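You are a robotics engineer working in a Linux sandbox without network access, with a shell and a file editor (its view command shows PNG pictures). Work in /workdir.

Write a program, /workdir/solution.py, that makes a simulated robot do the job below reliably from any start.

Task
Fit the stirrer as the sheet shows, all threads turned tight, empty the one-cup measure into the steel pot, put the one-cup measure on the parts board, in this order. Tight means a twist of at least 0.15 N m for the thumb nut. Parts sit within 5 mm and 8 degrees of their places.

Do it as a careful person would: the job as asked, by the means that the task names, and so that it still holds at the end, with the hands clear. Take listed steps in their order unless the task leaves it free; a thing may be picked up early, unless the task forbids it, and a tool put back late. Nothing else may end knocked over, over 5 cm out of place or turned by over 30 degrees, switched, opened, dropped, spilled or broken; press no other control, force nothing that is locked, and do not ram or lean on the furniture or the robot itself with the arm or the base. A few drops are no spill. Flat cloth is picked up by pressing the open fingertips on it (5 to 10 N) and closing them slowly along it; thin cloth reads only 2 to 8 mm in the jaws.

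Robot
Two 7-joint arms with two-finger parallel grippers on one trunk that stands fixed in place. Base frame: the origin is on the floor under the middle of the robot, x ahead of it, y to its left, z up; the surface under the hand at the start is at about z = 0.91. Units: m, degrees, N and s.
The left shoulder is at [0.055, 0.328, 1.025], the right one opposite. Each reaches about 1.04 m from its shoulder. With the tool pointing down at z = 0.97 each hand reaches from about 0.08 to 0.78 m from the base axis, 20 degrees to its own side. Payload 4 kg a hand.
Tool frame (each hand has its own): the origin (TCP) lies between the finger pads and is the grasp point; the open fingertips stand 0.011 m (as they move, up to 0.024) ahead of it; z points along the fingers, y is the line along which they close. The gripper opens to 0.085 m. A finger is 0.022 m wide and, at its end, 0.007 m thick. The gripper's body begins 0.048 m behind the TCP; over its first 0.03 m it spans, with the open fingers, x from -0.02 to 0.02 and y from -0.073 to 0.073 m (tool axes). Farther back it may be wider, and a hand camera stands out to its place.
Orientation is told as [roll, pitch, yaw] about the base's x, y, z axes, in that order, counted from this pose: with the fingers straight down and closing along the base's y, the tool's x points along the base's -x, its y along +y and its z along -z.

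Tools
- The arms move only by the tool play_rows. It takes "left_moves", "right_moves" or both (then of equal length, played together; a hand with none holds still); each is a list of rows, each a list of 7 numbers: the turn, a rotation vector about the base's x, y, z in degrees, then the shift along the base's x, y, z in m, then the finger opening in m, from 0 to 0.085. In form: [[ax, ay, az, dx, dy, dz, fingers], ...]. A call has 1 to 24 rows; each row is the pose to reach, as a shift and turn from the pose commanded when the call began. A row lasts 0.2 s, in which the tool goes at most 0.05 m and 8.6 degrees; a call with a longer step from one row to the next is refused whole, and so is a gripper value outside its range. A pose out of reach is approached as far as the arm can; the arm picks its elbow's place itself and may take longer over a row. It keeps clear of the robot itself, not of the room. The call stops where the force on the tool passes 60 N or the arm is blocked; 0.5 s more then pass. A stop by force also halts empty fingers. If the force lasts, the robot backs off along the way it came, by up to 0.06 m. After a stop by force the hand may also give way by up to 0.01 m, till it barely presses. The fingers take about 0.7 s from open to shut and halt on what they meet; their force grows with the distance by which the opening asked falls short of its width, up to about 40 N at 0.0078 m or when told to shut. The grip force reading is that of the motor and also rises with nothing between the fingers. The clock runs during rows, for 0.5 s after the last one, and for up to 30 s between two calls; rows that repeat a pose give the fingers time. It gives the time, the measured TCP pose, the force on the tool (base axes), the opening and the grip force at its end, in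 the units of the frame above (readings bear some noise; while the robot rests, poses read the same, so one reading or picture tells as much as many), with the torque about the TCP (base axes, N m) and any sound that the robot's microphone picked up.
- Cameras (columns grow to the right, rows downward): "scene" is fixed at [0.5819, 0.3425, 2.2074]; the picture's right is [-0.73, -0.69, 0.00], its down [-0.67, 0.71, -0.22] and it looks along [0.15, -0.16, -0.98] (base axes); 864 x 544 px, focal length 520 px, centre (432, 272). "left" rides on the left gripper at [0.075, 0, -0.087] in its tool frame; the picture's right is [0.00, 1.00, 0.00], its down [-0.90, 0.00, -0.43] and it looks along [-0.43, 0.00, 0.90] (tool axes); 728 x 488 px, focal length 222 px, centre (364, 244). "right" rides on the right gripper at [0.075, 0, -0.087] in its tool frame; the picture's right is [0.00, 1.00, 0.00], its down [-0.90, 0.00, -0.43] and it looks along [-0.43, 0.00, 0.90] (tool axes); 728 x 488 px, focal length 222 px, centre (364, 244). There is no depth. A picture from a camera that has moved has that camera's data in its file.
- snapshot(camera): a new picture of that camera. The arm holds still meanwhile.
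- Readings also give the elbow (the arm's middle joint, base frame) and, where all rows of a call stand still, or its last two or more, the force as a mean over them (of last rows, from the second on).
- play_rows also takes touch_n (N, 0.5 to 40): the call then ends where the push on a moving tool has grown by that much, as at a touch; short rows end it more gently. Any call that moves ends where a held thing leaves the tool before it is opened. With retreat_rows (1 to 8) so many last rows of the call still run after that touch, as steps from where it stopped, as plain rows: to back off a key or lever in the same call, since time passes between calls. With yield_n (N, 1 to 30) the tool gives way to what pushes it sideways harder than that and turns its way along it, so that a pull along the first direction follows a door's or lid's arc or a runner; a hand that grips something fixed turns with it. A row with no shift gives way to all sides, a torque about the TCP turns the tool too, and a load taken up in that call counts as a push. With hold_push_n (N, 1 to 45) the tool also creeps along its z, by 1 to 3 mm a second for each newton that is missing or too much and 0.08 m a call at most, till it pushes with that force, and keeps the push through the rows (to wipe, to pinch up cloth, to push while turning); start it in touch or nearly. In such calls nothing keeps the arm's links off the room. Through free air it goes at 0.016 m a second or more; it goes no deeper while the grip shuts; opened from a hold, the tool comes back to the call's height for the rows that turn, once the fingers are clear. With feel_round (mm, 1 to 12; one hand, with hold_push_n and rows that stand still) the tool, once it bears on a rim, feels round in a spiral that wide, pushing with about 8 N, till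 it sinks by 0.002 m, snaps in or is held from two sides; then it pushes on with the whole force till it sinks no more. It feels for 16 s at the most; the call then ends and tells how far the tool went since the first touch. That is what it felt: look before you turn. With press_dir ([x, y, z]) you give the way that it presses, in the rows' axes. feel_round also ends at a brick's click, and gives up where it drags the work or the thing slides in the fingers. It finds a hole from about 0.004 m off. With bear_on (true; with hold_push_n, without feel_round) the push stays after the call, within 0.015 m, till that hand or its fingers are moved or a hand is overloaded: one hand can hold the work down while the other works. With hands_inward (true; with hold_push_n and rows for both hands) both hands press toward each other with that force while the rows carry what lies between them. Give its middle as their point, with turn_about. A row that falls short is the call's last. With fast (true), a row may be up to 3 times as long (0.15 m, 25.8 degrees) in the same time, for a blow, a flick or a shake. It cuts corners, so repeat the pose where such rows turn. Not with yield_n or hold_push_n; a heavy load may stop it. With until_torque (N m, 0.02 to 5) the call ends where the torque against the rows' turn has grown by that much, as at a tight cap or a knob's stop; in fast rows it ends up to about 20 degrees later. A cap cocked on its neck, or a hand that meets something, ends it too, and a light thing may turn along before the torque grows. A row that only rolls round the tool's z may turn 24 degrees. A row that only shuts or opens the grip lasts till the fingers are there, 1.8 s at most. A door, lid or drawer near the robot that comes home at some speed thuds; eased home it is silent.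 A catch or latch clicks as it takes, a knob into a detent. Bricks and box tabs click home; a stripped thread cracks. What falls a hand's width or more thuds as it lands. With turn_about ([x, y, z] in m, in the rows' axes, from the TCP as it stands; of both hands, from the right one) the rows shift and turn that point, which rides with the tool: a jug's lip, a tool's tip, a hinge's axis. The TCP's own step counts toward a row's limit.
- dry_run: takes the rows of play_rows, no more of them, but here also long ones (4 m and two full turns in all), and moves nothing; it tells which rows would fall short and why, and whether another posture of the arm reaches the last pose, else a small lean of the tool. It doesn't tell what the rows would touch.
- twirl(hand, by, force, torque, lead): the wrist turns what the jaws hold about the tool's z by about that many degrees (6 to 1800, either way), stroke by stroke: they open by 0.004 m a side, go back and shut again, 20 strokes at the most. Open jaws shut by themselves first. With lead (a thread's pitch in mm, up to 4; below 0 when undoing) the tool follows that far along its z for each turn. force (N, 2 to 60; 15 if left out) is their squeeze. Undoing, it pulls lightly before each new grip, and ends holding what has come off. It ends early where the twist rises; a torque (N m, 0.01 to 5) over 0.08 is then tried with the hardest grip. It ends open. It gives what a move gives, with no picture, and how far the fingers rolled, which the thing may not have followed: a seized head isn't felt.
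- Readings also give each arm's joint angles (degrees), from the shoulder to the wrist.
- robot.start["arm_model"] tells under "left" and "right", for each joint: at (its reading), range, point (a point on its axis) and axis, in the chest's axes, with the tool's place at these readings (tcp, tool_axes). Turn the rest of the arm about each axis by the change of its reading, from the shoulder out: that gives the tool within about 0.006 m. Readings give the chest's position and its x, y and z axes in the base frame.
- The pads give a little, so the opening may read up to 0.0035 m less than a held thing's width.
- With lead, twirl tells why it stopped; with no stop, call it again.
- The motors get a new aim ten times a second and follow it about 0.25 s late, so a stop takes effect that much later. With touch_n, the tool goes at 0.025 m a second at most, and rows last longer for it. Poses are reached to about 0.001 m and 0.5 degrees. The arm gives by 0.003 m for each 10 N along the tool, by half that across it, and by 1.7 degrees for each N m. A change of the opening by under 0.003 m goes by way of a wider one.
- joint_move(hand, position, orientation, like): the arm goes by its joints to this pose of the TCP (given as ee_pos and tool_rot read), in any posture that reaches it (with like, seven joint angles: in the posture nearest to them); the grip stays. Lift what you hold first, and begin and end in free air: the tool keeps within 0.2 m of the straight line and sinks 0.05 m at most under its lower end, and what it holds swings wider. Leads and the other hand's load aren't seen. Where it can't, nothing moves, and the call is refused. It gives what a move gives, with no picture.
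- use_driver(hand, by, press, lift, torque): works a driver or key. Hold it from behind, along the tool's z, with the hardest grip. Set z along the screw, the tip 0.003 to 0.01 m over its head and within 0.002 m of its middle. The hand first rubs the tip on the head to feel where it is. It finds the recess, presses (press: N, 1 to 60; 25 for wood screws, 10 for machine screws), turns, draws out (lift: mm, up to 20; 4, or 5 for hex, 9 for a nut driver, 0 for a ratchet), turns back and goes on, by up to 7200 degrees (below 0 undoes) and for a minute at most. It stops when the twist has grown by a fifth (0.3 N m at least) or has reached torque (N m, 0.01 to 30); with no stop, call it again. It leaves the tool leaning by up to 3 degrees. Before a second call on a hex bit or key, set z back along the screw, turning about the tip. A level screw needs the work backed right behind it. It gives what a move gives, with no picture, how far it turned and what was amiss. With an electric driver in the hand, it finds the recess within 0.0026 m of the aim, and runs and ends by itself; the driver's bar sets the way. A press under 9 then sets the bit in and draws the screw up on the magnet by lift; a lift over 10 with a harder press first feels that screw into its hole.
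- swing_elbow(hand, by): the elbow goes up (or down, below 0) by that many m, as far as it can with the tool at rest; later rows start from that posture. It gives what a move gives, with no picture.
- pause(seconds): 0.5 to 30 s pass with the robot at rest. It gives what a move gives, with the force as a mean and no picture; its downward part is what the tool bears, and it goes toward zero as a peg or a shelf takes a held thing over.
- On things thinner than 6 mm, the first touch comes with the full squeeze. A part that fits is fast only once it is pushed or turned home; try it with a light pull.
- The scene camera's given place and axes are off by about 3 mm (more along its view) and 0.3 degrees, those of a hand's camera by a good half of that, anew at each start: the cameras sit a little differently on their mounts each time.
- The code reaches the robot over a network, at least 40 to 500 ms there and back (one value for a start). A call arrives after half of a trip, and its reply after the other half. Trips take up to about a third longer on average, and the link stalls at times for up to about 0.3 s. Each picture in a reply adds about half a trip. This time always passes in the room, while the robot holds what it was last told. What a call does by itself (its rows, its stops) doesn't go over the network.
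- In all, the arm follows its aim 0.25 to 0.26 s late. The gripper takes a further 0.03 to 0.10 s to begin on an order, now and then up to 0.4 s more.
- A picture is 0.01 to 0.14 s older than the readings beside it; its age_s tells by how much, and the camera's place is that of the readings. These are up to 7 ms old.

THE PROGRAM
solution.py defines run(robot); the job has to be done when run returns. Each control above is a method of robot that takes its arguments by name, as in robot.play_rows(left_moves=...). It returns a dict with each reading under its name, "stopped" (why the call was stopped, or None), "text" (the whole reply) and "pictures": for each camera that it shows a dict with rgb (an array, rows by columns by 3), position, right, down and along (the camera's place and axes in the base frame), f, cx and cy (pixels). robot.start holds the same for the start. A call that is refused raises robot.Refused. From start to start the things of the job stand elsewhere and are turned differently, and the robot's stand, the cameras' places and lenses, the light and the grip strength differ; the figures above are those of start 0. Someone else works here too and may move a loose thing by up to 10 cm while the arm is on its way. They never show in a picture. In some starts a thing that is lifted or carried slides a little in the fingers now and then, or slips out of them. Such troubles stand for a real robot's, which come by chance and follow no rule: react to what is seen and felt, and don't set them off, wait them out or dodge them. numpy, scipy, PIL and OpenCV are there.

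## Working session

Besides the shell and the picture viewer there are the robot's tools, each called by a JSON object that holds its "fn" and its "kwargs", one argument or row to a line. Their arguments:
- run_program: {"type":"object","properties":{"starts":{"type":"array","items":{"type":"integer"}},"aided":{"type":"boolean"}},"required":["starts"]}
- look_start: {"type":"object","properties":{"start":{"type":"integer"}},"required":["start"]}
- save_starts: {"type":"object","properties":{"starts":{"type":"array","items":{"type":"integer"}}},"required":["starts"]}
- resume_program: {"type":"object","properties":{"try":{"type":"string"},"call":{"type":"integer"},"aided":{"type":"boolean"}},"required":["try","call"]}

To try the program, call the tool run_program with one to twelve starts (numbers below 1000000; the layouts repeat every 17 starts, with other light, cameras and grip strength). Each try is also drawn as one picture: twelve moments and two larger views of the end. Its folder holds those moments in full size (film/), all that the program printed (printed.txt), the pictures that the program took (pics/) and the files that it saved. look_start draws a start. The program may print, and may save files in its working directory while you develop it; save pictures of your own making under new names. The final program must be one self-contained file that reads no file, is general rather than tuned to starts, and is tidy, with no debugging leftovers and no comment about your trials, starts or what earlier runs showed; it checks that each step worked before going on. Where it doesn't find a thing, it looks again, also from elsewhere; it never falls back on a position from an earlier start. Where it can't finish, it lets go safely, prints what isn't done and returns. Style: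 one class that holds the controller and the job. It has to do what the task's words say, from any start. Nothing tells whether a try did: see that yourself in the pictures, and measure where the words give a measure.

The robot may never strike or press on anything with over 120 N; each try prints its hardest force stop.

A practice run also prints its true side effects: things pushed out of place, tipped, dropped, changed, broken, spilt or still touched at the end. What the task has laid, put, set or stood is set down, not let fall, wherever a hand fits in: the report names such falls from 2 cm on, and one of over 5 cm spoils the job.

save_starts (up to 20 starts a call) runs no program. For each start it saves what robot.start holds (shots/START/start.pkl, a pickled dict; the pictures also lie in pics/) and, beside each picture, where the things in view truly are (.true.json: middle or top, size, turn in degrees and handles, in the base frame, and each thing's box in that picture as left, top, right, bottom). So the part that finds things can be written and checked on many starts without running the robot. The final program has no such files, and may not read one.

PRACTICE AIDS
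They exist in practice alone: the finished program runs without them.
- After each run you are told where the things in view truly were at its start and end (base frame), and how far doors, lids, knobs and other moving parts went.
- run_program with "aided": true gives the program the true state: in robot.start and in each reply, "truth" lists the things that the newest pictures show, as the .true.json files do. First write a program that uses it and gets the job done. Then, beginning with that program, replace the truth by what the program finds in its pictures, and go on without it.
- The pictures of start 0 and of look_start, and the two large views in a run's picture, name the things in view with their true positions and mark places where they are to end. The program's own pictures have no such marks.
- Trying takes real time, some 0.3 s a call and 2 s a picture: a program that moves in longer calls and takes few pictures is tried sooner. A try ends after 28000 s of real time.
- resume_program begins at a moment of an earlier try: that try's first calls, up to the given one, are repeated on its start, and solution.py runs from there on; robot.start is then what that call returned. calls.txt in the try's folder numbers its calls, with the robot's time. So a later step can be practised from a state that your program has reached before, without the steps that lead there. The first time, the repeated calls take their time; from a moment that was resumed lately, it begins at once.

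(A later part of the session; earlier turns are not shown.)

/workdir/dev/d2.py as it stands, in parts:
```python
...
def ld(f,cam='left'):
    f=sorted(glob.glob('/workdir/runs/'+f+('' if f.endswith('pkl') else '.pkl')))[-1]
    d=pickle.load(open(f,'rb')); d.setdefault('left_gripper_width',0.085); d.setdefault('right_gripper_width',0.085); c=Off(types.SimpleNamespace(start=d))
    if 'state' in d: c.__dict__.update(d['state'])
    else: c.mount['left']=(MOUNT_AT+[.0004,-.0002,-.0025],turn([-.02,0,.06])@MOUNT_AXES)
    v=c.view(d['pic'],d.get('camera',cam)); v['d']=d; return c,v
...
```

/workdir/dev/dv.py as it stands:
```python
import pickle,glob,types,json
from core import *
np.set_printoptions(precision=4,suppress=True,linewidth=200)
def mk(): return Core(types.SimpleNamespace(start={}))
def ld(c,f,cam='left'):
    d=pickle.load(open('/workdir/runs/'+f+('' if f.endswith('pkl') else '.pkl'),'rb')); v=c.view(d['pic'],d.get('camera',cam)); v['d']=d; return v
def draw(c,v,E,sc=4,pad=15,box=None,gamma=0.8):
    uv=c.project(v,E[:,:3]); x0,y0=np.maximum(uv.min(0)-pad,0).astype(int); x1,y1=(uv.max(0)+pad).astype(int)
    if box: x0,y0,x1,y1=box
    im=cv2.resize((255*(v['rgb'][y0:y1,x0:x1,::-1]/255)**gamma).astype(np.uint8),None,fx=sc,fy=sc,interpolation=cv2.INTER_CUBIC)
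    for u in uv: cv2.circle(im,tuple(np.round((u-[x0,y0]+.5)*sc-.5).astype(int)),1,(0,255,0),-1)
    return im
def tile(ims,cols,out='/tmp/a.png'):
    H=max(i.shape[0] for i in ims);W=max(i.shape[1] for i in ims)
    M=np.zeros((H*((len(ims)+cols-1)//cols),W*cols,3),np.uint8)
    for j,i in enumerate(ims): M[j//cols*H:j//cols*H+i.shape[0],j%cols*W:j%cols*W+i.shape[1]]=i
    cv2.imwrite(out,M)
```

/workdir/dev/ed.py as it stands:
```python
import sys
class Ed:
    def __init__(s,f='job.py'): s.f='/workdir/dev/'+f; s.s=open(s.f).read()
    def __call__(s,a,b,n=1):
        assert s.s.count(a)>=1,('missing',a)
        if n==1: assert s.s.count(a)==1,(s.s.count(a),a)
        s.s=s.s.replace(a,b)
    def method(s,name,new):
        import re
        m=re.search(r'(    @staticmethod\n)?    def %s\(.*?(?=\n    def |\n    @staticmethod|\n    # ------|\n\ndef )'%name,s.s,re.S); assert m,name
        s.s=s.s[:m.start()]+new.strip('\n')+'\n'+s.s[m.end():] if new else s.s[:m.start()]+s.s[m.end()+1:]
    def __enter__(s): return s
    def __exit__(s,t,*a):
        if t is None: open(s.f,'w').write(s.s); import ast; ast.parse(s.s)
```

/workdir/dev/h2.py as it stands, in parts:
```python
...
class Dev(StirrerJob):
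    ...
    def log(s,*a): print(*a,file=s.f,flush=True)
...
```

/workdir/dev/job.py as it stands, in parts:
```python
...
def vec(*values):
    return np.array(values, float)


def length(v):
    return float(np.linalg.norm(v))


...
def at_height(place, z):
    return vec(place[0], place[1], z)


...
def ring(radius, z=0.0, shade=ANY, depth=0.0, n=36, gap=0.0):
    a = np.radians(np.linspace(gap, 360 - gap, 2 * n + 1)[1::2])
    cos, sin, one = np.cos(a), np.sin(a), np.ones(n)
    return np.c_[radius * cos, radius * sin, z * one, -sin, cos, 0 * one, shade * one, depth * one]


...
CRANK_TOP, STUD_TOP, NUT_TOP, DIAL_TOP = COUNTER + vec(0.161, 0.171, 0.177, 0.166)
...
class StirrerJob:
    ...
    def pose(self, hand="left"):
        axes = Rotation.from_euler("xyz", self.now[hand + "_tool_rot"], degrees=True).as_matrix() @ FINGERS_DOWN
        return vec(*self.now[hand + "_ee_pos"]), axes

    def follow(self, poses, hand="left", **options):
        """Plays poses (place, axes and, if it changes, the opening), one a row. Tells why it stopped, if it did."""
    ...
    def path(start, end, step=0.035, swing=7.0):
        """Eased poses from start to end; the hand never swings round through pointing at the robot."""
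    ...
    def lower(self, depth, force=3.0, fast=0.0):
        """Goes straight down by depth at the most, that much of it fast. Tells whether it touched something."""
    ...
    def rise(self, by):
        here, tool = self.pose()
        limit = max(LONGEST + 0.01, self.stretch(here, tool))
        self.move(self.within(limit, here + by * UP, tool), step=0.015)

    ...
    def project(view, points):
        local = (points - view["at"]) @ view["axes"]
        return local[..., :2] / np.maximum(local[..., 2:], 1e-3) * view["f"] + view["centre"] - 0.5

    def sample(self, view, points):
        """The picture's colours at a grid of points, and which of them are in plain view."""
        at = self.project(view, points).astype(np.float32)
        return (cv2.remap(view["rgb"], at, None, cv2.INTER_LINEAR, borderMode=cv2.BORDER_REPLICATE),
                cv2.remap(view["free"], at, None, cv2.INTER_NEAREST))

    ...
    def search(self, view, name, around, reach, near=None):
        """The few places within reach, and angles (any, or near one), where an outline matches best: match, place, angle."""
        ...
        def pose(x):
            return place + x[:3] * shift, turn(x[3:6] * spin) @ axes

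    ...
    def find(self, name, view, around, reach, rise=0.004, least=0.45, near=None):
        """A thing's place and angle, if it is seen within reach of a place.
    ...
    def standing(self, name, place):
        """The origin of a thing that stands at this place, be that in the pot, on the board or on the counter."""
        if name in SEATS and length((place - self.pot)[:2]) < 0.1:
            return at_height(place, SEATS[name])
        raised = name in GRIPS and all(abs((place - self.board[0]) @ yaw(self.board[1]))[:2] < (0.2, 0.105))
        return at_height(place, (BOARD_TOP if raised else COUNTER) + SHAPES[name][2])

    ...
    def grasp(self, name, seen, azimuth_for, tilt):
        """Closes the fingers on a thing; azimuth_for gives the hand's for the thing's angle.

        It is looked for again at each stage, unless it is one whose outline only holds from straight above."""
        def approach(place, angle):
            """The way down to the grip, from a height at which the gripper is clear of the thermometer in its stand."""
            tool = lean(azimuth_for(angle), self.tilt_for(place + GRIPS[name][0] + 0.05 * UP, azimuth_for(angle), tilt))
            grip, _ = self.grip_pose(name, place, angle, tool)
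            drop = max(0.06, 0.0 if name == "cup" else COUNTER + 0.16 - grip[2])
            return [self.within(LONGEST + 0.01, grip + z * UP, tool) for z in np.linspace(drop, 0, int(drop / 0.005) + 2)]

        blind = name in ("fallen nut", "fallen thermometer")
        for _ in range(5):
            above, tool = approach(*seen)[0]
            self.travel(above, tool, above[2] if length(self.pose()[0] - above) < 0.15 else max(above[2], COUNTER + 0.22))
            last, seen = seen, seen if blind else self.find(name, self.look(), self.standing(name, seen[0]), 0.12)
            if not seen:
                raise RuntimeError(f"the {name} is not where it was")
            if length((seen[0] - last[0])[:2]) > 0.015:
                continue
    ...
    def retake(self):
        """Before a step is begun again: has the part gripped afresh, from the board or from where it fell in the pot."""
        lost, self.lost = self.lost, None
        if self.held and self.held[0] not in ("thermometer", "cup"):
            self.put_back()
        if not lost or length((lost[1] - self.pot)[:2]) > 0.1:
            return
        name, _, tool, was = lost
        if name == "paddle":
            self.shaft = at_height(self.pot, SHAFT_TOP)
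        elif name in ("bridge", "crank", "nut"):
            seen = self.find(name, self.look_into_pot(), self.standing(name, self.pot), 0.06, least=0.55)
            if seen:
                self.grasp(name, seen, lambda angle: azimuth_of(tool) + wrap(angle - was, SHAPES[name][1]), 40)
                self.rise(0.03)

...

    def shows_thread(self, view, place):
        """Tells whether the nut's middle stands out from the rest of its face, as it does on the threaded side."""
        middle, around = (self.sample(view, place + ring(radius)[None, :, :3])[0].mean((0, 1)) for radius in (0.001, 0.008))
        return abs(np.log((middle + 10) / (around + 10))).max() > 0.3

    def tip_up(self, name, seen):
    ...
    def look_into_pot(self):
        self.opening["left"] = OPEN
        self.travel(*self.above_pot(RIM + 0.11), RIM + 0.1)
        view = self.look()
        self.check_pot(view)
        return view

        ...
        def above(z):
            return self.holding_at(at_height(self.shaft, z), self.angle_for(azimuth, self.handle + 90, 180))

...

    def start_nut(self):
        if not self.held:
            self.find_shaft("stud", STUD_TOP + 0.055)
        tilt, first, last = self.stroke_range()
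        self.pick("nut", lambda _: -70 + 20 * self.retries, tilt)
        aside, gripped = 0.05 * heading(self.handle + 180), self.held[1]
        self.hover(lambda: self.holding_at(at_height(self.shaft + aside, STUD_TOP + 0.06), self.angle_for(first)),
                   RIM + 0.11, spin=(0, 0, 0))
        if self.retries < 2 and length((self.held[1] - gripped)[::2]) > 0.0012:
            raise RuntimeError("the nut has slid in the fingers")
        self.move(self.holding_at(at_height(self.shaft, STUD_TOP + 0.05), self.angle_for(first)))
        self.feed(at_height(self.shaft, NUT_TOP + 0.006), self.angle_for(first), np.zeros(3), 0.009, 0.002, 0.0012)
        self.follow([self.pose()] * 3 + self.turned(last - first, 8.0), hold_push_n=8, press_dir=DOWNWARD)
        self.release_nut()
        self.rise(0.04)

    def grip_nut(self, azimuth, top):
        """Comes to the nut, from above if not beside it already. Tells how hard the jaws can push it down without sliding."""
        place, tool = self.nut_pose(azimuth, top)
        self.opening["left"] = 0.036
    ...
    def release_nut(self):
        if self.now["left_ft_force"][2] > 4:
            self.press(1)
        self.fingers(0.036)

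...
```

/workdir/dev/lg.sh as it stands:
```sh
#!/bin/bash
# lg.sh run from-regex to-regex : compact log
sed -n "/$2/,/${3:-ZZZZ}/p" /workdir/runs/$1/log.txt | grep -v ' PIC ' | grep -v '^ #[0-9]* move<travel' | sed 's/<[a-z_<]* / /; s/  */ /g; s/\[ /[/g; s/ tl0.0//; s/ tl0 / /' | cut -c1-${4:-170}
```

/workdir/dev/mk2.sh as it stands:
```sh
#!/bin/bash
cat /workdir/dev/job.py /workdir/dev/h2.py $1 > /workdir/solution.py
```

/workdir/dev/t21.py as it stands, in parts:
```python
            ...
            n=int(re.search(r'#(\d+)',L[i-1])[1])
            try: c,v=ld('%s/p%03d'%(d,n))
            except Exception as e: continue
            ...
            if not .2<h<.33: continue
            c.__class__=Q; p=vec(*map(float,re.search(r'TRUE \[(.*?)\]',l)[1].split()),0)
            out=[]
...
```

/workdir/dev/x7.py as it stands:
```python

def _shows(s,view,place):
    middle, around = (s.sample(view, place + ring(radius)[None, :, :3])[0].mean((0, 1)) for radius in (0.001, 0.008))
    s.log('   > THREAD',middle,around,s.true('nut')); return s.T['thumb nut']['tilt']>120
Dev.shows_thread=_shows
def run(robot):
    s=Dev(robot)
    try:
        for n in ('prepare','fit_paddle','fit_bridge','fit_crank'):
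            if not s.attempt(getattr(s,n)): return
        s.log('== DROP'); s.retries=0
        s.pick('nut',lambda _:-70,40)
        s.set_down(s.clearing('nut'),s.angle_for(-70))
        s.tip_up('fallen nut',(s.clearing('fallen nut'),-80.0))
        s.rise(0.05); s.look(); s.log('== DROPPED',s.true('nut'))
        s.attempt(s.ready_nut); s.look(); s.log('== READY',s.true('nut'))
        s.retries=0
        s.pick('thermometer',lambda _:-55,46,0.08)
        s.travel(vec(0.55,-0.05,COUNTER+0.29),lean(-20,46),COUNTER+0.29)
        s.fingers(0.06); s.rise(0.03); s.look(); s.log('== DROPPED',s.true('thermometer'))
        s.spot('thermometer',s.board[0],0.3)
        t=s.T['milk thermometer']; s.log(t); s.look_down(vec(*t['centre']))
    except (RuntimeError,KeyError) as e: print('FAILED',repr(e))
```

{"fn": "run_program", "kwargs": {
  "starts": [221,222,223],
  "aided": true
}}

```text
start 221: the program crashed; ended at 51 s after 25 calls; force stops 0; side effects: stir paddle is still touched; picture: runs/051_start221/film.png
truly, at the start (base frame, m): stirring paddle middle [0.516, -0.01, 0.992], turned -48.0 degrees; stirrer bridge middle [0.576, -0.21, 0.934], turned -93.0 degrees; crank arm middle [0.458, -0.146, 0.94], turned -85.0 degrees; milk thermometer middle [0.474, -0.3, 0.98], turned -93.0 degrees; thumb nut middle [0.471, -0.228, 0.926], turned -93.0 degrees; one-cup measure middle [0.479, 0.244, 0.936], turned 26.0 degrees; steel pot middle [0.811, 0.066, 1.0], turned -64.0 degrees; parts board top [0.51, -0.135, 0.918], turned -93.0 degrees; parts board middle [0.51, -0.135, 0.939], turned -93.0 degrees; kitchen scale tare button middle [0.674, 0.38, 0.929], slid to -0.0 (shut 0.0, open 0.002); cooker oven dial middle [0.39, 0.63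, 0.833], turned to 0.0 degrees (shut 0.0, open 260.0); glass measuring jug middle [0.757, -0.323, 0.968], turned -78.0 degrees; top left drawer unit drawer middle [0.622, 0.222, 0.779], slid to 0.0 (shut 0.0, open 0.475); kitchen scale middle [0.76, 0.435, 0.919], turned -90.0 degrees
truly, at the end (base frame, m): stirring paddle middle [0.771, 0.151, 1.165], turned -63.0 degrees; stirrer bridge middle [0.576, -0.21, 0.934], turned -93.0 degrees; crank arm middle [0.458, -0.146, 0.94], turned -85.0 degrees; milk thermometer middle [0.474, -0.3, 0.98], turned -93.0 degrees; thumb nut middle [0.471, -0.228, 0.926], turned -93.0 degrees; one-cup measure middle [0.479, 0.244, 0.936], turned 26.0 degrees; steel pot middle [0.811, 0.066, 1.0], turned -64.0 degrees; parts board top [0.51, -0.135, 0.918], turned -93.0 degrees; open sugar bag middle [0.955, 0.02, 0.979], turned -82.0 degrees; short wooden spoon middle [0.76, 0.312, 0.918], turned 0.0 degrees; dial middle [0.945, 0.35, 0.958], turned to 0.0 degrees (shut 0.0, open 355.0); short whisk middle [0.87, -0.072, 0.937], turned 2.0 degrees; milk bottle cap middle [0.849, -0.198, 1.158], turned -90.0 degrees; kitchen scale tare button middle [0.674, 0.38, 0.929], slid to -0.0 (shut 0.0, open 0.002); kitchen timer middle [0.945, 0.35, 0.927], turned -90.0 degrees; kitchen scale middle [0.76, 0.435, 0.919], turned -90.0 degrees
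truly, parts that move: kitchen scale tare button slides from 0 (shut) to 2 (open) mm: -0 at the start, -0 to -0 on the way, -0 at the end; cooker oven dial turns from 0 (shut) to 260 (open) degrees: 0 at the start, 0 to 0 on the way, 0 at the end; top left drawer unit drawer slides from 0 (shut) to 475 (open) mm: 0 at the start, 0 to 0 on the way, 0 at the end; dial turns from 0 (shut) to 355 (open) degrees: 0 at the start, 0 to 0 on the way, 0 at the end
Traceback (most recent call last):
  File "solution.py", line 1236, in run
    if not s.attempt(getattr(s,n)): return
           ~~~~~~~~~^^^^^^^^^^^^^^
  File "solution.py", line 1114, in attempt
    step()
    ~~~~^^
  File "solution.py", line 1209, in wrapped
    try: return getattr(StirrerJob,n)(s)
                ~~~~~~~~~~~~~~~~~~~~~^^^
  File "solution.py", line 786, in fit_paddle
    self.bring_paddle()
    ~~~~~~~~~~~~~~~~~^^
  File "solution.py", line 799, in bring_paddle
    self.lower(RIM + 0.055 - POT_FLOOR, 3.5, RIM + 0.03 - POT_FLOOR)
    ~~~~~~~~~~^^^^^^^^^^^^^^^^^^^^^^^^^^^^^^^^^^^^^^^^^^^^^^^^^^^^^^
  File "solution.py", line 245, in lower
    for end, step in [(bottom + depth - fast, 0.005)] * (fast > 0) + [(bottom, 0.001)]:
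                     ~~~~~~~~~~~~~~~~~~~~~~~~~~~~~~~~~^~~~~~~~~~~~
TypeError: can't multiply sequence by non-int of type 'numpy.bool'

start 222: the program crashed; ended at 52 s after 25 calls; force stops 0; side effects: stir paddle is still touched; picture: runs/051_start222/film.png
truly, at the start (base frame, m): stirring paddle middle [0.522, 0.064, 0.992], turned -45.0 degrees; stirrer bridge middle [0.593, -0.133, 0.934], turned -90.0 degrees; crank arm middle [0.471, -0.075, 0.94], turned -82.0 degrees; milk thermometer middle [0.495, -0.228, 0.98], turned -90.0 degrees; thumb nut middle [0.488, -0.157, 0.926], turned -90.0 degrees; one-cup measure middle [0.497, 0.315, 0.936], turned -14.0 degrees; steel pot middle [0.811, 0.166, 1.0], turned -64.0 degrees; parts board top [0.523, -0.061, 0.918], turned -90.0 degrees; parts board middle [0.523, -0.061, 0.939], turned -90.0 degrees; kitchen scale tare button middle [0.674, 0.48, 0.929], slid to -0.0 (shut 0.0, open 0.002); top left drawer unit drawer middle [0.622, 0.322, 0.779], slid to 0.0 (shut 0.0, open 0.475); glass measuring jug middle [0.757, -0.223, 0.968], turned -78.0 degrees
truly, at the end (base frame, m): stirring paddle middle [0.77, 0.25, 1.164], turned -62.0 degrees; stirrer bridge middle [0.593, -0.133, 0.934], turned -90.0 degrees; crank arm middle [0.471, -0.075, 0.94], turned -82.0 degrees; milk thermometer middle [0.495, -0.228, 0.98], turned -90.0 degrees; thumb nut middle [0.488, -0.157, 0.926], turned -90.0 degrees; one-cup measure middle [0.497, 0.315, 0.936], turned -14.0 degrees; steel pot middle [0.811, 0.166, 1.0], turned -64.0 degrees; parts board top [0.523, -0.061, 0.918], turned -90.0 degrees; open sugar bag middle [0.955, 0.12, 0.979], turned -82.0 degrees; short wooden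 spoon middle [0.76, 0.412, 0.918], turned 0.0 degrees; dial middle [0.945, 0.45, 0.958], turned to 0.0 degrees (shut 0.0, open 355.0); short whisk middle [0.87, 0.028, 0.937], turned 2.0 degrees; milk bottle cap middle [0.849, -0.098, 1.158], turned -90.0 degrees; kitchen timer middle [0.945, 0.45, 0.927], turned -90.0 degrees; orange bottle cap middle [0.793, -0.627, 1.085], turned 178.0 degrees; kitchen scale middle [0.76, 0.535, 0.919], turned -90.0 degrees
truly, parts that move: kitchen scale tare button slides from 0 (shut) to 2 (open) mm: -0 at the start, -0 to -0 on the way, -0 at the end; top left drawer unit drawer slides from 0 (shut) to 475 (open) mm: 0 at the start, 0 to 0 on the way, 0 at the end; dial turns from 0 (shut) to 355 (open) degrees: 0 at the start, 0 to 0 on the way, 0 at the end
Traceback (most recent call last):
  File "solution.py", line 1236, in run
    if not s.attempt(getattr(s,n)): return
           ~~~~~~~~~^^^^^^^^^^^^^^
  File "solution.py", line 1114, in attempt
    step()
    ~~~~^^
  File "solution.py", line 1209, in wrapped
    try: return getattr(StirrerJob,n)(s)
                ~~~~~~~~~~~~~~~~~~~~~^^^
  File "solution.py", line 786, in fit_paddle
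    self.bring_paddle()
    ~~~~~~~~~~~~~~~~~^^
  File "solution.py", line 799, in bring_paddle
    self.lower(RIM + 0.055 - POT_FLOOR, 3.5, RIM + 0.03 - POT_FLOOR)
    ~~~~~~~~~~^^^^^^^^^^^^^^^^^^^^^^^^^^^^^^^^^^^^^^^^^^^^^^^^^^^^^^
  File "solution.py", line 245, in lower
    for end, step in [(bottom + depth - fast, 0.005)] * (fast > 0) + [(bottom, 0.001)]:
                     ~~~~~~~~~~~~~~~~~~~~~~~~~~~~~~~~~^~~~~~~~~~~~
TypeError: can't multiply sequence by non-int of type 'numpy.bool'

start 223: the program crashed; ended at 61 s after 25 calls; force stops 0; side effects: stir paddle is still touched; picture: runs/051_start223/film.png
truly, at the start (base frame, m): stirring paddle middle [0.563, -0.041, 0.992], turned -46.0 degrees; stirrer bridge middle [0.628, -0.239, 0.934], turned -91.0 degrees; crank arm middle [0.508, -0.178, 0.94], turned -83.0 degrees; milk thermometer middle [0.528, -0.332, 0.98], turned -91.0 degrees; thumb nut middle [0.523, -0.26, 0.926], turned -91.0 degrees; one-cup measure middle [0.565, 0.212, 0.936], turned 77.0 degrees; steel pot middle [0.861, 0.066, 1.0], turned -64.0 degrees; parts board top [0.56, -0.166, 0.918], turned -91.0 degrees; parts board middle [0.56, -0.166, 0.939], turned -91.0 degrees; kitchen scale tare button middle [0.724, 0.38, 0.929], slid to -0.0 (shut 0.0, open 0.002); cooker oven dial middle [0.44, 0.63, 0.833], turned to 0.0 degrees (shut 0.0, open 260.0)
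truly, at the end (base frame, m): stirring paddle middle [0.821, 0.149, 1.164], turned -62.0 degrees; stirrer bridge middle [0.628, -0.239, 0.934], turned -91.0 degrees; crank arm middle [0.508, -0.178, 0.94], turned -83.0 degrees; milk thermometer middle [0.528, -0.332, 0.98], turned -91.0 degrees; thumb nut middle [0.523, -0.26, 0.926], turned -91.0 degrees; one-cup measure middle [0.565, 0.212, 0.936], turned 77.0 degrees; steel pot middle [0.861, 0.066, 1.0], turned -64.0 degrees; parts board top [0.56, -0.166, 0.918], turned -91.0 degrees; open sugar bag middle [1.005, 0.02, 0.979], turned -82.0 degrees; short wooden spoon middle [0.81, 0.312, 0.918], turned 0.0 degrees; dial middle [0.995, 0.35, 0.958], turned to 0.0 degrees (shut 0.0, open 355.0); short whisk middle [0.92, -0.072, 0.937], turned 2.0 degrees; milk bottle cap middle [0.899, -0.198, 1.158], turned -90.0 degrees; kitchen scale tare button middle [0.724, 0.38, 0.929], slid to -0.0 (shut 0.0, open 0.002); kitchen timer middle [0.995, 0.35, 0.927], turned -90.0 degrees; kitchen scale middle [0.81, 0.435, 0.919], turned -90.0 degrees
truly, parts that move: kitchen scale tare button slides from 0 (shut) to 2 (open) mm: -0 at the start, -0 to -0 on the way, -0 at the end; cooker oven dial turns from 0 (shut) to 260 (open) degrees: 0 at the start, 0 to 0 on the way, 0 at the end; dial turns from 0 (shut) to 355 (open) degrees: 0 at the start, 0 to 0 on the way, 0 at the end
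Traceback (most recent call last):
  File "solution.py", line 1236, in run
    if not s.attempt(getattr(s,n)): return
           ~~~~~~~~~^^^^^^^^^^^^^^
  File "solution.py", line 1114, in attempt
    step()
    ~~~~^^
  File "solution.py", line 1209, in wrapped
    try: return getattr(StirrerJob,n)(s)
                ~~~~~~~~~~~~~~~~~~~~~^^^
  File "solution.py", line 786, in fit_paddle
    self.bring_paddle()
    ~~~~~~~~~~~~~~~~~^^
  File "solution.py", line 799, in bring_paddle
    self.lower(RIM + 0.055 - POT_FLOOR, 3.5, RIM + 0.03 - POT_FLOOR)
    ~~~~~~~~~~^^^^^^^^^^^^^^^^^^^^^^^^^^^^^^^^^^^^^^^^^^^^^^^^^^^^^^
  File "solution.py", line 245, in lower
    for end, step in [(bottom + depth - fast, 0.005)] * (fast > 0) + [(bottom, 0.001)]:
                     ~~~~~~~~~~~~~~~~~~~~~~~~~~~~~~~~~^~~~~~~~~~~~
TypeError: can't multiply sequence by non-int of type 'numpy.bool'
```

```bash
cd /workdir/dev; for k in 221 222 223; do ./lg.sh 051_start$k '== DROP' | grep -E '==|THREAD|fallen nut|lower|!!|name' | cut -c1-150; done
```

```text
(no output)
```

```bash
cd /workdir/dev; cat > e52.py <<'E'
from ed import *
with Ed() as rep:
    rep.method('lower','''    def lower(self, depth, force=3.0, fast=0.0):
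        """Goes straight down by depth at the most, that much of it fast. Tells whether it touched something."""
        def down(to, step):
            here, tool = self.pose()
            heights = np.linspace(here[2], to, int(abs(here[2] - to) / step) + 2)[1:]
            return bool(self.follow([(at_height(here, z), tool) for z in heights], touch_n=force))

        top = self.pose()[0][2]
        if fast:
            down(top - fast, 0.005)
        return down(top - depth, 0.001)
''')
E
python e52.py; ./mk2.sh x7.py
```

```text
(no output)
```

{"fn": "run_program", "kwargs": {
  "starts": [221,222],
  "aided": true
}}

```text
start 221: the program ran to its end; ended at 462 s after 200 calls; force stops 0; side effects: none; picture: runs/052_start221/film.png
truly, at the start (base frame, m): stirring paddle middle [0.516, -0.01, 0.992], turned -48.0 degrees; stirrer bridge middle [0.576, -0.21, 0.934], turned -93.0 degrees; crank arm middle [0.458, -0.146, 0.94], turned -85.0 degrees; milk thermometer middle [0.474, -0.3, 0.98], turned -93.0 degrees; thumb nut middle [0.471, -0.228, 0.926], turned -93.0 degrees; one-cup measure middle [0.479, 0.244, 0.936], turned 26.0 degrees; steel pot middle [0.811, 0.066, 1.0], turned -64.0 degrees; parts board top [0.51, -0.135, 0.918], turned -93.0 degrees; parts board middle [0.51, -0.135, 0.939], turned -93.0 degrees; kitchen scale tare button middle [0.674, 0.38, 0.929], slid to -0.0 (shut 0.0, open 0.002); cooker oven dial middle [0.39, 0.63, 0.833], turned to 0.0 degrees (shut 0.0, open 260.0); glass measuring jug middle [0.757, -0.323, 0.968], turned -78.0 degrees; top left drawer unit drawer middle [0.622, 0.222, 0.779], slid to 0.0 (shut 0.0, open 0.475); kitchen scale middle [0.76, 0.435, 0.919], turned -90.0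 degrees
truly, at the end (base frame, m): stirring paddle middle [0.773, 0.15, 1.007], turned -63.0 degrees; stirrer bridge middle [0.772, 0.15, 1.046], turned 28.0 degrees; crank arm middle [0.786, 0.125, 1.08], turned -63.0 degrees; milk thermometer middle [0.667, -0.079, 0.921], turned -100.0 degrees; one-cup measure middle [0.479, 0.244, 0.936], turned 26.0 degrees; steel pot middle [0.811, 0.066, 1.0], turned -64.0 degrees; parts board top [0.51, -0.135, 0.918], turned -93.0 degrees; glass milk bottle middle [0.849, -0.198, 1.036], turned -90.0 degrees; milk bottle cap middle [0.849, -0.198, 1.158], turned -90.0 degrees; parts board middle [0.51, -0.135, 0.939], turned -93.0 degrees; short whisk middle [0.87, -0.072, 0.937], turned 2.0 degrees; glass measuring jug middle [0.757, -0.323, 0.968], turned -78.0 degrees; open sugar bag middle [0.955, 0.02, 0.979], turned -82.0 degrees; orange bottle cap middle [0.793, -0.727, 1.085], turned 178.0 degrees; top left drawer unit drawer middle [0.622, 0.222, 0.779], slid to 0.0 (shut 0.0, open 0.475); small milk bottle middle [0.793, -0.727, 1.0], turned 178.0 degrees
truly, parts that move: kitchen scale tare button slides from 0 (shut) to 2 (open) mm: -0 at the start, -0 to -0 on the way, -0 at the end; cooker oven dial turns from 0 (shut) to 260 (open) degrees: 0 at the start, 0 to 0 on the way, 0 at the end; top left drawer unit drawer slides from 0 (shut) to 475 (open) mm: 0 at the start, 0 to 0 on the way, 0 at the end; dial turns from 0 (shut) to 355 (open) degrees: 0 at the start, 0 to 0 on the way, 0 at the end

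start 222: the program ran to its end; ended at 191 s after 86 calls; force stops 0; side effects: none; picture: runs/052_start222/film.png
truly, at the start (base frame, m): stirring paddle middle [0.522, 0.064, 0.992], turned -45.0 degrees; stirrer bridge middle [0.593, -0.133, 0.934], turned -90.0 degrees; crank arm middle [0.471, -0.075, 0.94], turned -82.0 degrees; milk thermometer middle [0.495, -0.228, 0.98], turned -90.0 degrees; thumb nut middle [0.488, -0.157, 0.926], turned -90.0 degrees; one-cup measure middle [0.497, 0.315, 0.936], turned -14.0 degrees; steel pot middle [0.811, 0.166, 1.0], turned -64.0 degrees; parts board top [0.523, -0.061, 0.918], turned -90.0 degrees; parts board middle [0.523, -0.061, 0.939], turned -90.0 degrees; kitchen scale tare button middle [0.674, 0.48, 0.929], slid to -0.0 (shut 0.0, open 0.002); top left drawer unit drawer middle [0.622, 0.322, 0.779], slid to 0.0 (shut 0.0, open 0.475); glass measuring jug middle [0.757, -0.223, 0.968], turned -78.0 degrees
truly, at the end (base frame, m): stirring paddle middle [0.768, 0.252, 1.007], turned -62.0 degrees; stirrer bridge middle [0.768, 0.252, 1.046], turned 28.0 degrees; crank arm middle [0.781, 0.228, 1.08], turned -62.0 degrees; milk thermometer middle [0.495, -0.228, 0.98], turned -90.0 degrees; thumb nut middle [0.518, 0.071, 0.926], turned 163.0 degrees; one-cup measure middle [0.497, 0.315, 0.936], turned -14.0 degrees; steel pot middle [0.811, 0.166, 1.0], turned -64.0 degrees; parts board top [0.523, -0.061, 0.918], turned -90.0 degrees; parts board middle [0.523, -0.061, 0.939], turned -90.0 degrees; short whisk middle [0.87, 0.028, 0.937], turned 2.0 degrees; glass measuring jug middle [0.757, -0.223, 0.968], turned -78.0 degrees; glass milk bottle middle [0.849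, -0.098, 1.036], turned -90.0 degrees; orange bottle cap middle [0.793, -0.627, 1.085], turned 178.0 degrees; milk bottle cap middle [0.849, -0.098, 1.158], turned -90.0 degrees; small milk bottle middle [0.793, -0.627, 1.0], turned 178.0 degrees; orange bottle cap middle [0.84, -0.566, 1.085], turned -128.0 degrees
truly, parts that move: kitchen scale tare button slides from 0 (shut) to 2 (open) mm: -0 at the start, -0 to -0 on the way, -0 at the end; top left drawer unit drawer slides from 0 (shut) to 475 (open) mm: 0 at the start, 0 to 0 on the way, 0 at the end; dial turns from 0 (shut) to 355 (open) degrees: 0 at the start, 0 to 0 on the way, 0 at the end
FAILED RuntimeError('the nut left the fingers')
```

```bash
cd /workdir/dev; for k in 221 222; do ./lg.sh 052_start$k '== DROP' | grep -E '==|THREAD|fallen nut|lower|!!|name' | cut -c1-150; done
```

```text
== DROP
 > fallen nut [0.4705 -0.2329 0.9305] y77.4 sc0.72 sh0.33 TRUE [0.471 -0.228] y-93 z0.918-0.934
 > THREAD [65.2563 61.5145 51.079 ] [62.6533 58.8819 48.4943] TRUE [0.471 -0.228] y-93 z0.918-0.934
== DROPPED TRUE [0.52 -0.032] y-170 tl90 z0.915-0.946
 > fallen nut [0.5202 -0.0318 0.9305] y100.0 sc0.96 sh0.94 TRUE [0.52 -0.032] y-170 tl90 z0.915-0.946
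 > fallen nut [0.5242 -0.0307 0.9305] y142.8 sc0.76 sh0.47 TRUE [0.52 -0.028] y122 tl180 z0.918-0.934
 > THREAD [49.6375 46.7567 37.347 ] [52.6806 49.3384 40.4827] TRUE [0.52 -0.028] y122 tl180 z0.918-0.934
 > fallen nut [0.518 -0.0327 0.9305] y99.4 sc0.96 sh0.94 TRUE [0.517 -0.033] y-171 tl90 z0.915-0.946
 > fallen nut [0.5184 -0.0237 0.9305] y120.1 sc0.59 sh0.42 TRUE [0.52 -0.028] y-96 z0.918-0.934
 > THREAD [64.5259 60.1509 50.2244] [60.7465 57.1923 47.1829] TRUE [0.52 -0.028] y-96 z0.918-0.934
== READY TRUE [0.52 -0.028] y-96 z0.918-0.934
== DROPPED TRUE [0.667 -0.079] y-100 tl81 z0.890-0.952
{'name': 'milk thermometer', 'centre': [0.667, -0.079, 0.921], 'size': [0.038, 0.038, 0.124], 'yaw': -100.0, 'tilt': 81, 'foot_top_z': [0.89, 0.952], 
== DROP
 > fallen nut [0.4876 -0.1615 0.9305] y80.1 sc0.75 sh0.36 TRUE [0.488 -0.157] y-90 z0.918-0.934
 > THREAD [81.2794 70.4775 57.9456] [76.773 66.6961 54.427 ] TRUE [0.488 -0.157] y-90 z0.918-0.934
```

```bash
cd /workdir/dev; ./lg.sh 052_start222 '== DROP' | tail -5 | cut -c1-200; tail -3 ../runs/052_start222/log.txt | cut -c1-250; grep -n -B3 THREAD ../runs/052_start221/log.txt | grep PIC; tail -8 ../runs/052_start221/log.txt | cut -c1-100; cat > t20.py <<'E'
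from d2 import *
import re,sys
L=open('/workdir/runs/052_start221/log.txt').read().split('\n')
ns=[int(re.search(r'#(\d+)',L[i-3])[1]) for i,l in enumerate(L) if 'THREAD' in l]
ims=[]
for n,p in zip(ns,[vec(.471,-.228,.934),vec(.52,-.028,.934),vec(.52,-.028,.934)]):
    c,v=ld('052_start221/p%03d'%n)
    u=c.project(v,p[None])[0].astype(int)
    im=v['rgb'][max(u[1]-22,0):u[1]+22,u[0]-22:u[0]+22,::-1]
    ims.append(cv2.resize(np.clip(255*(im/160)**0.8,0,255).astype(np.uint8),(400,400),interpolation=cv2.INTER_CUBIC))
c,v=ld('052_start221/p200')
im=cv2.resize(v['rgb'][...,::-1].astype(np.uint8),(1200,804),interpolation=cv2.INTER_CUBIC)
cv2.imwrite('/workdir/dev/o.png',np.vstack([np.hstack(ims[:3]),im]))
E
python t20.py
```

```text
 > nut [0.4877 -0.1561 0.934 ] y0.0 sc0.85 sh0.81 TRUE [0.488 -0.157] y-90 z0.918-0.934
 #82 move t181 [0.4853 -0.1511 0.9477] az-69.5 tl39.9 F [-1.0, -0.1, 0.6] T -0.02 w 0.0451
 #83 fingers t182 [0.4854 -0.1508 0.9477] az-69.5 tl40.2 F [0.7, -0.4, 0.6] T 0.0 w 0.0253
 #84 move t184 [0.4865 -0.1504 0.9777] az-69.6 tl40.1 F [0.9, -0.2, -0.4] T 0.02 w 0.0253
 #86 down t191 [0.5189 0.0219 0.9557] az-70.0 tl40.0 F [0.1, 0.0, -0.8] T 0.02 w 0.0 stopped in row 16 the held thing left the tool; the commanded pose is now the measure
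 #84 move<rise<pick  t184 [ 0.4865 -0.1504  0.9777] az-69.6 tl40.1 F [0.9, -0.2, -0.4] T 0.02 w 0.0253
 #85 move<travel<set_down  t187 [0.5185 0.0214 0.9699] az-70.0 tl40.0 F [-0.7, 0.3, -0.6] T -0.02 w 0.0253
 #86 down<lower<set_down  t191 [0.5189 0.0219 0.9557] az-70.0 tl40.0 F [0.1, 0.0, -0.8] T 0.02 w 0.0 stopped in row 16 the held thing left the tool; the commanded pose is now the measured one
111- #76 PIC left
182- #138 PIC left
229- #181 PIC left
 #196 PIC left
== DROPPED TRUE [ 0.667 -0.079] y-100 tl81 z0.890-0.952
 #197 move<travel<spot  t459 [ 0.4111 -0.1348  1.22  ] az-17.5 tl30.2 F [-0.7, -0.4, -0.7] T -0.01 w
 #198 PIC left
   > thermometer [ 0.6332 -0.0773  1.041 ] y0.0 tl0.0 sc0.67 sh0.58 TRUE [ 0.667 -0.079] y-100 tl81 
{'name': 'milk thermometer', 'centre': [0.667, -0.079, 0.921], 'size': [0.038, 0.038, 0.124], 'yaw':
 #199 move<travel<look_down  t462 [ 0.6671 -0.0773  1.078 ] az-33.8 tl39.7 F [-0.3, -0.3, -0.1] T 0.
 #200 PIC left
```

View /workdir/dev/o.png

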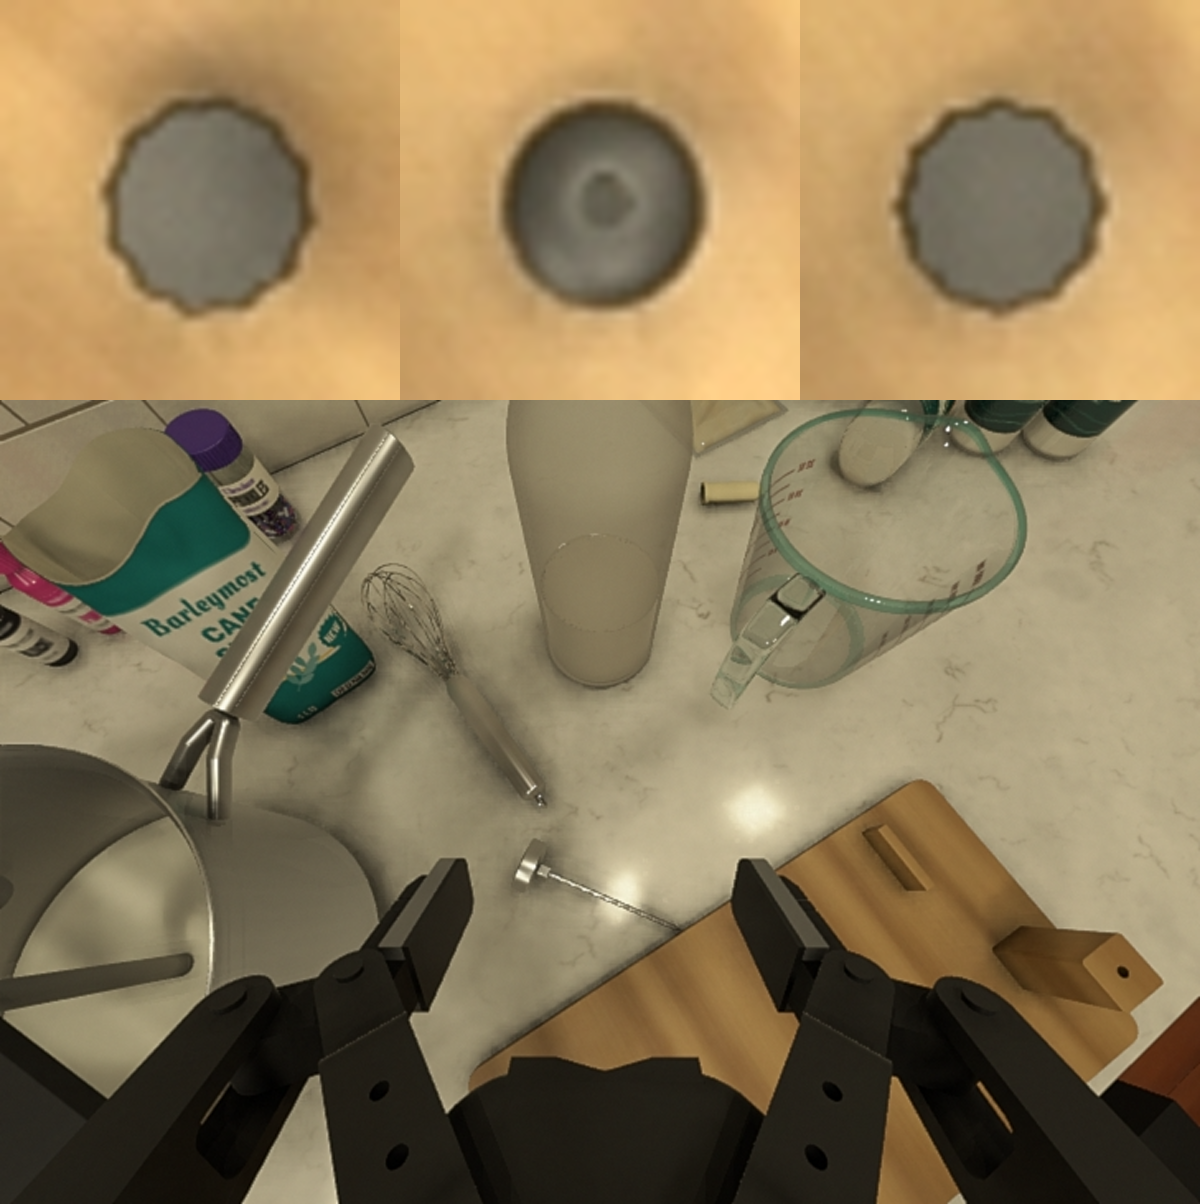

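```bash
cd /workdir/dev; cat > t22.py <<'E'
from d2 import *
import re,os
class Q(Off):
    def note(s,*a): pass
R=np.array([1,2,3,4,5,6,8,10])*1e-3
def prof(c,v,p): return np.array([np.log(c.sample(v,p+ring(r)[None,:,:3])[0].mean()+10) for r in R])
P=[]
for lg in sorted(glob.glob('/workdir/runs/0[345]*_start*/log.txt')):
    L=open(lg).read().split('\n'); d=os.path.basename(os.path.dirname(lg))
    if int(d[:3])<38: continue
    for i,l in enumerate(L):
        if l.startswith('   > nut') and 'PIC' in L[i-1]+L[i-2] and 'old' not in l and 'tl90' not in l:
            n=int(re.search(r'#(\d+)',L[i-1] if 'PIC' in L[i-1] else L[i-2])[1])
            try: c,v=ld('%s/p%03d'%(d,n))
            except Exception as e: continue
            if not .2<v['at'][2]-.92<.33: continue
            c.__class__=Q; p=vec(*map(float,re.search(r'TRUE \[(.*?)\]',l)[1].split()),0)
            s=c.find('nut',v,c.standing('nut',p),0.02)
            if not s: continue
            q=prof(c,v,s[0]); q-=q[0]
            if 'tl180' in l:
                print('DOWN',q.round(3))
                for b in(0.7,1.0,1.4):
                    w=dict(v,rgb=cv2.GaussianBlur(v['rgb'],None,b)); q=prof(c,w,s[0]); print(' blur',b,(q-q[0]).round(3))
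            else: P.append(q)
P=np.array(P); print(len(P)); print(P.max(0).round(3),P.mean(0).round(3),P.min(0).round(3),sep='\n')
E
python t22.py
```

```text
DOWN [ 0.     0.005  0.096  0.221  0.223  0.155  0.052 -0.111]
 blur 0.7 [ 0.     0.032  0.111  0.188  0.196  0.15   0.041 -0.119]
 blur 1.0 [ 0.     0.04   0.104  0.156  0.164  0.129  0.02  -0.114]
 blur 1.4 [ 0.     0.034  0.076  0.106  0.109  0.084 -0.017 -0.09 ]
47
[0.    0.013 0.006 0.006 0.002 0.008 0.021 0.048]
[ 0.    -0.001 -0.006 -0.012 -0.019 -0.028 -0.047 -0.061]
[ 0.    -0.011 -0.018 -0.027 -0.037 -0.049 -0.073 -0.11 ]
```

```bash
cd /workdir/dev; cat > t23.py <<'E'
from d2 import *
import re,os
class Q(Off):
    def note(s,name,place,axes,score,share): s.r=(score,share,place)
for lg in sorted(glob.glob('/workdir/runs/04[189]*_start*/log.txt')):
    t=open(lg).read(); d=os.path.basename(os.path.dirname(lg))
    m=re.search(r'SPY before run down.*?#(\d+) PIC',t,re.S)
    if not m: continue
    c,v=ld('%s/p%03d'%(d,int(m[1]))); c.__class__=Q; out=[]; c.front=0
    for name,z in(('stud',STUD_TOP),('nut',NUT_TOP+0.005)):
        c.r=(0,0,c.shaft); c.find(name,v,at_height(c.shaft,z),0.004,0.0); out+=[c.r[0],c.r[1],1e3*length((c.r[2]-c.shaft)[:2])]
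    print(d,np.round(out,2))
E
python t23.py
```

```text
041_start204 [0.22 0.44 9.73 0.38 0.78 0.55]
041_start205 [0.18 0.38 8.84 0.53 0.39 0.35]
041_start206 [0.19 0.06 4.88 0.55 0.19 3.51]
041_start207 [0.2  0.38 8.04 0.54 0.5  1.77]
041_start208 [0.22 0.   4.79 0.51 0.28 1.48]
041_start209 [ 0.09  0.44 10.49  0.59  0.28  2.66]
041_start210 [0.2  0.   4.06 0.45 0.28 2.95]
041_start211 [0.18 0.   5.89 0.48 0.5  0.13]
041_start212 [0.22 0.   3.23 0.52 0.33 1.23]
041_start214 [0.28 0.44 8.54 0.35 0.47 2.33]
041_start215 [0.16 0.   5.91 0.54 0.25 3.77]
048_start236 [0.17 0.44 9.51 0.5  0.5  1.26]
048_start241 [0.16 0.   4.66 0.51 0.17 2.12]
049_start241 [0.25 0.   5.08 0.58 0.33 0.72]
049_start243 [0.19 0.   5.44 0.6  0.19 3.3 ]
049_start244 [0.21 0.   1.97 0.41 0.61 1.32]
049_start245 [0.22 0.12 5.81 0.44 0.33 2.27]
049_start246 [0.16 0.12 5.06 0.52 0.86 0.22]
049_start247 [0.21 0.   4.32 0.46 0.19 4.87]
049_start248 [0.16 0.06 5.12 0.43 0.28 3.15]
049_start249 [0.9  1.   5.87 0.3  0.31 7.22]
```

```bash
cd /workdir/dev; sed -i "s/m=re.search(r'SPY before run down.*?#(\\\\d+) PIC',t,re.S)/m=re.search(r'#(\\\\d+) PIC left\\\\n   > held nut',t)/" t23.py; python t23.py | cut -c1-34 | tr '\n' ' '; cat > e53.py <<'E'
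from ed import *
with Ed() as rep:
    rep.method('shows_thread','''    def shows_thread(self, view, place):
        """Tells whether the nut's face has the dark middle of its bore."""
        middle, around = (self.sample(view, place + ring(radius)[None, :, :3])[0].mean() + 10 for radius in (0.001, 0.0045))
        return around > 1.05 * middle
''')
    rep('''    def start_nut(self):
        if not self.held:
            self.find_shaft''','''    def stud_is_bare(self):
        return bool(self.find("stud", self.look_into_pot(), at_height(self.shaft, STUD_TOP), 0.006, 0.0, 0.5))

    def start_nut(self):
        if not self.held:
            if self.retries and not self.stud_is_bare():
                return
            self.find_shaft''')
    rep('''        self.release_nut()
        self.rise(0.04)

    def grip_nut''','''        self.release_nut()
        self.rise(0.04)
        if self.stud_is_bare():
            raise RuntimeError("the nut is not on its stud")

    def grip_nut''')
    rep('''        elif name in ("bridge", "crank", "nut"):''','''        elif name in ("bridge", "crank"):''')
    rep('''blind = name in ("fallen nut", "fallen thermometer")''','''blind = name == "fallen nut"''')
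    rep('''        It is looked for again at each stage, unless it is one whose outline only holds from straight above."""''',
        '''        It is looked for again at each stage, save the fallen nut, whose outline only holds from straight above."""''')
E
python e53.py
```

```text
041_start204 [0.52 0.6  2.67 0.16  041_start205 [ 0.68  1.    0.92 -0 041_start206 [0.87 1.   0.29 0.19  041_start207 [0.66 1.   1.83 0.19  041_start208 [0.5  0.75 1.49 0.18  041_start209 [0.47 1.   0.32 0.27  041_start210 [0.61 1.   0.64 0.28  041_start211 [0.81 0.62 0.56 0.26  041_start212 [0.68 1.   0.2  0.15  041_start214 [0.76 1.   0.38 0.2   041_start215 [0.61 1.   0.58 0.29  048_start236 [0.68 0.75 2.19 0.15  048_start241 [0.66 0.21 1.51 0.2   049_start241 [0.73 0.83 0.94 0.17  049_start243 [0.43 0.75 3.19 0.28  049_start244 [0.77 1.   0.12 0.27  049_start245 [0.7  1.   0.3  0.22  049_start246 [0.58 1.   0.13 0.08  049_start247 [0.65 1.   0.74 0.22  049_start248 [0.7  1.   0.31 0.23  049_start249 [0.42 0.62 0.02 0.29  
```

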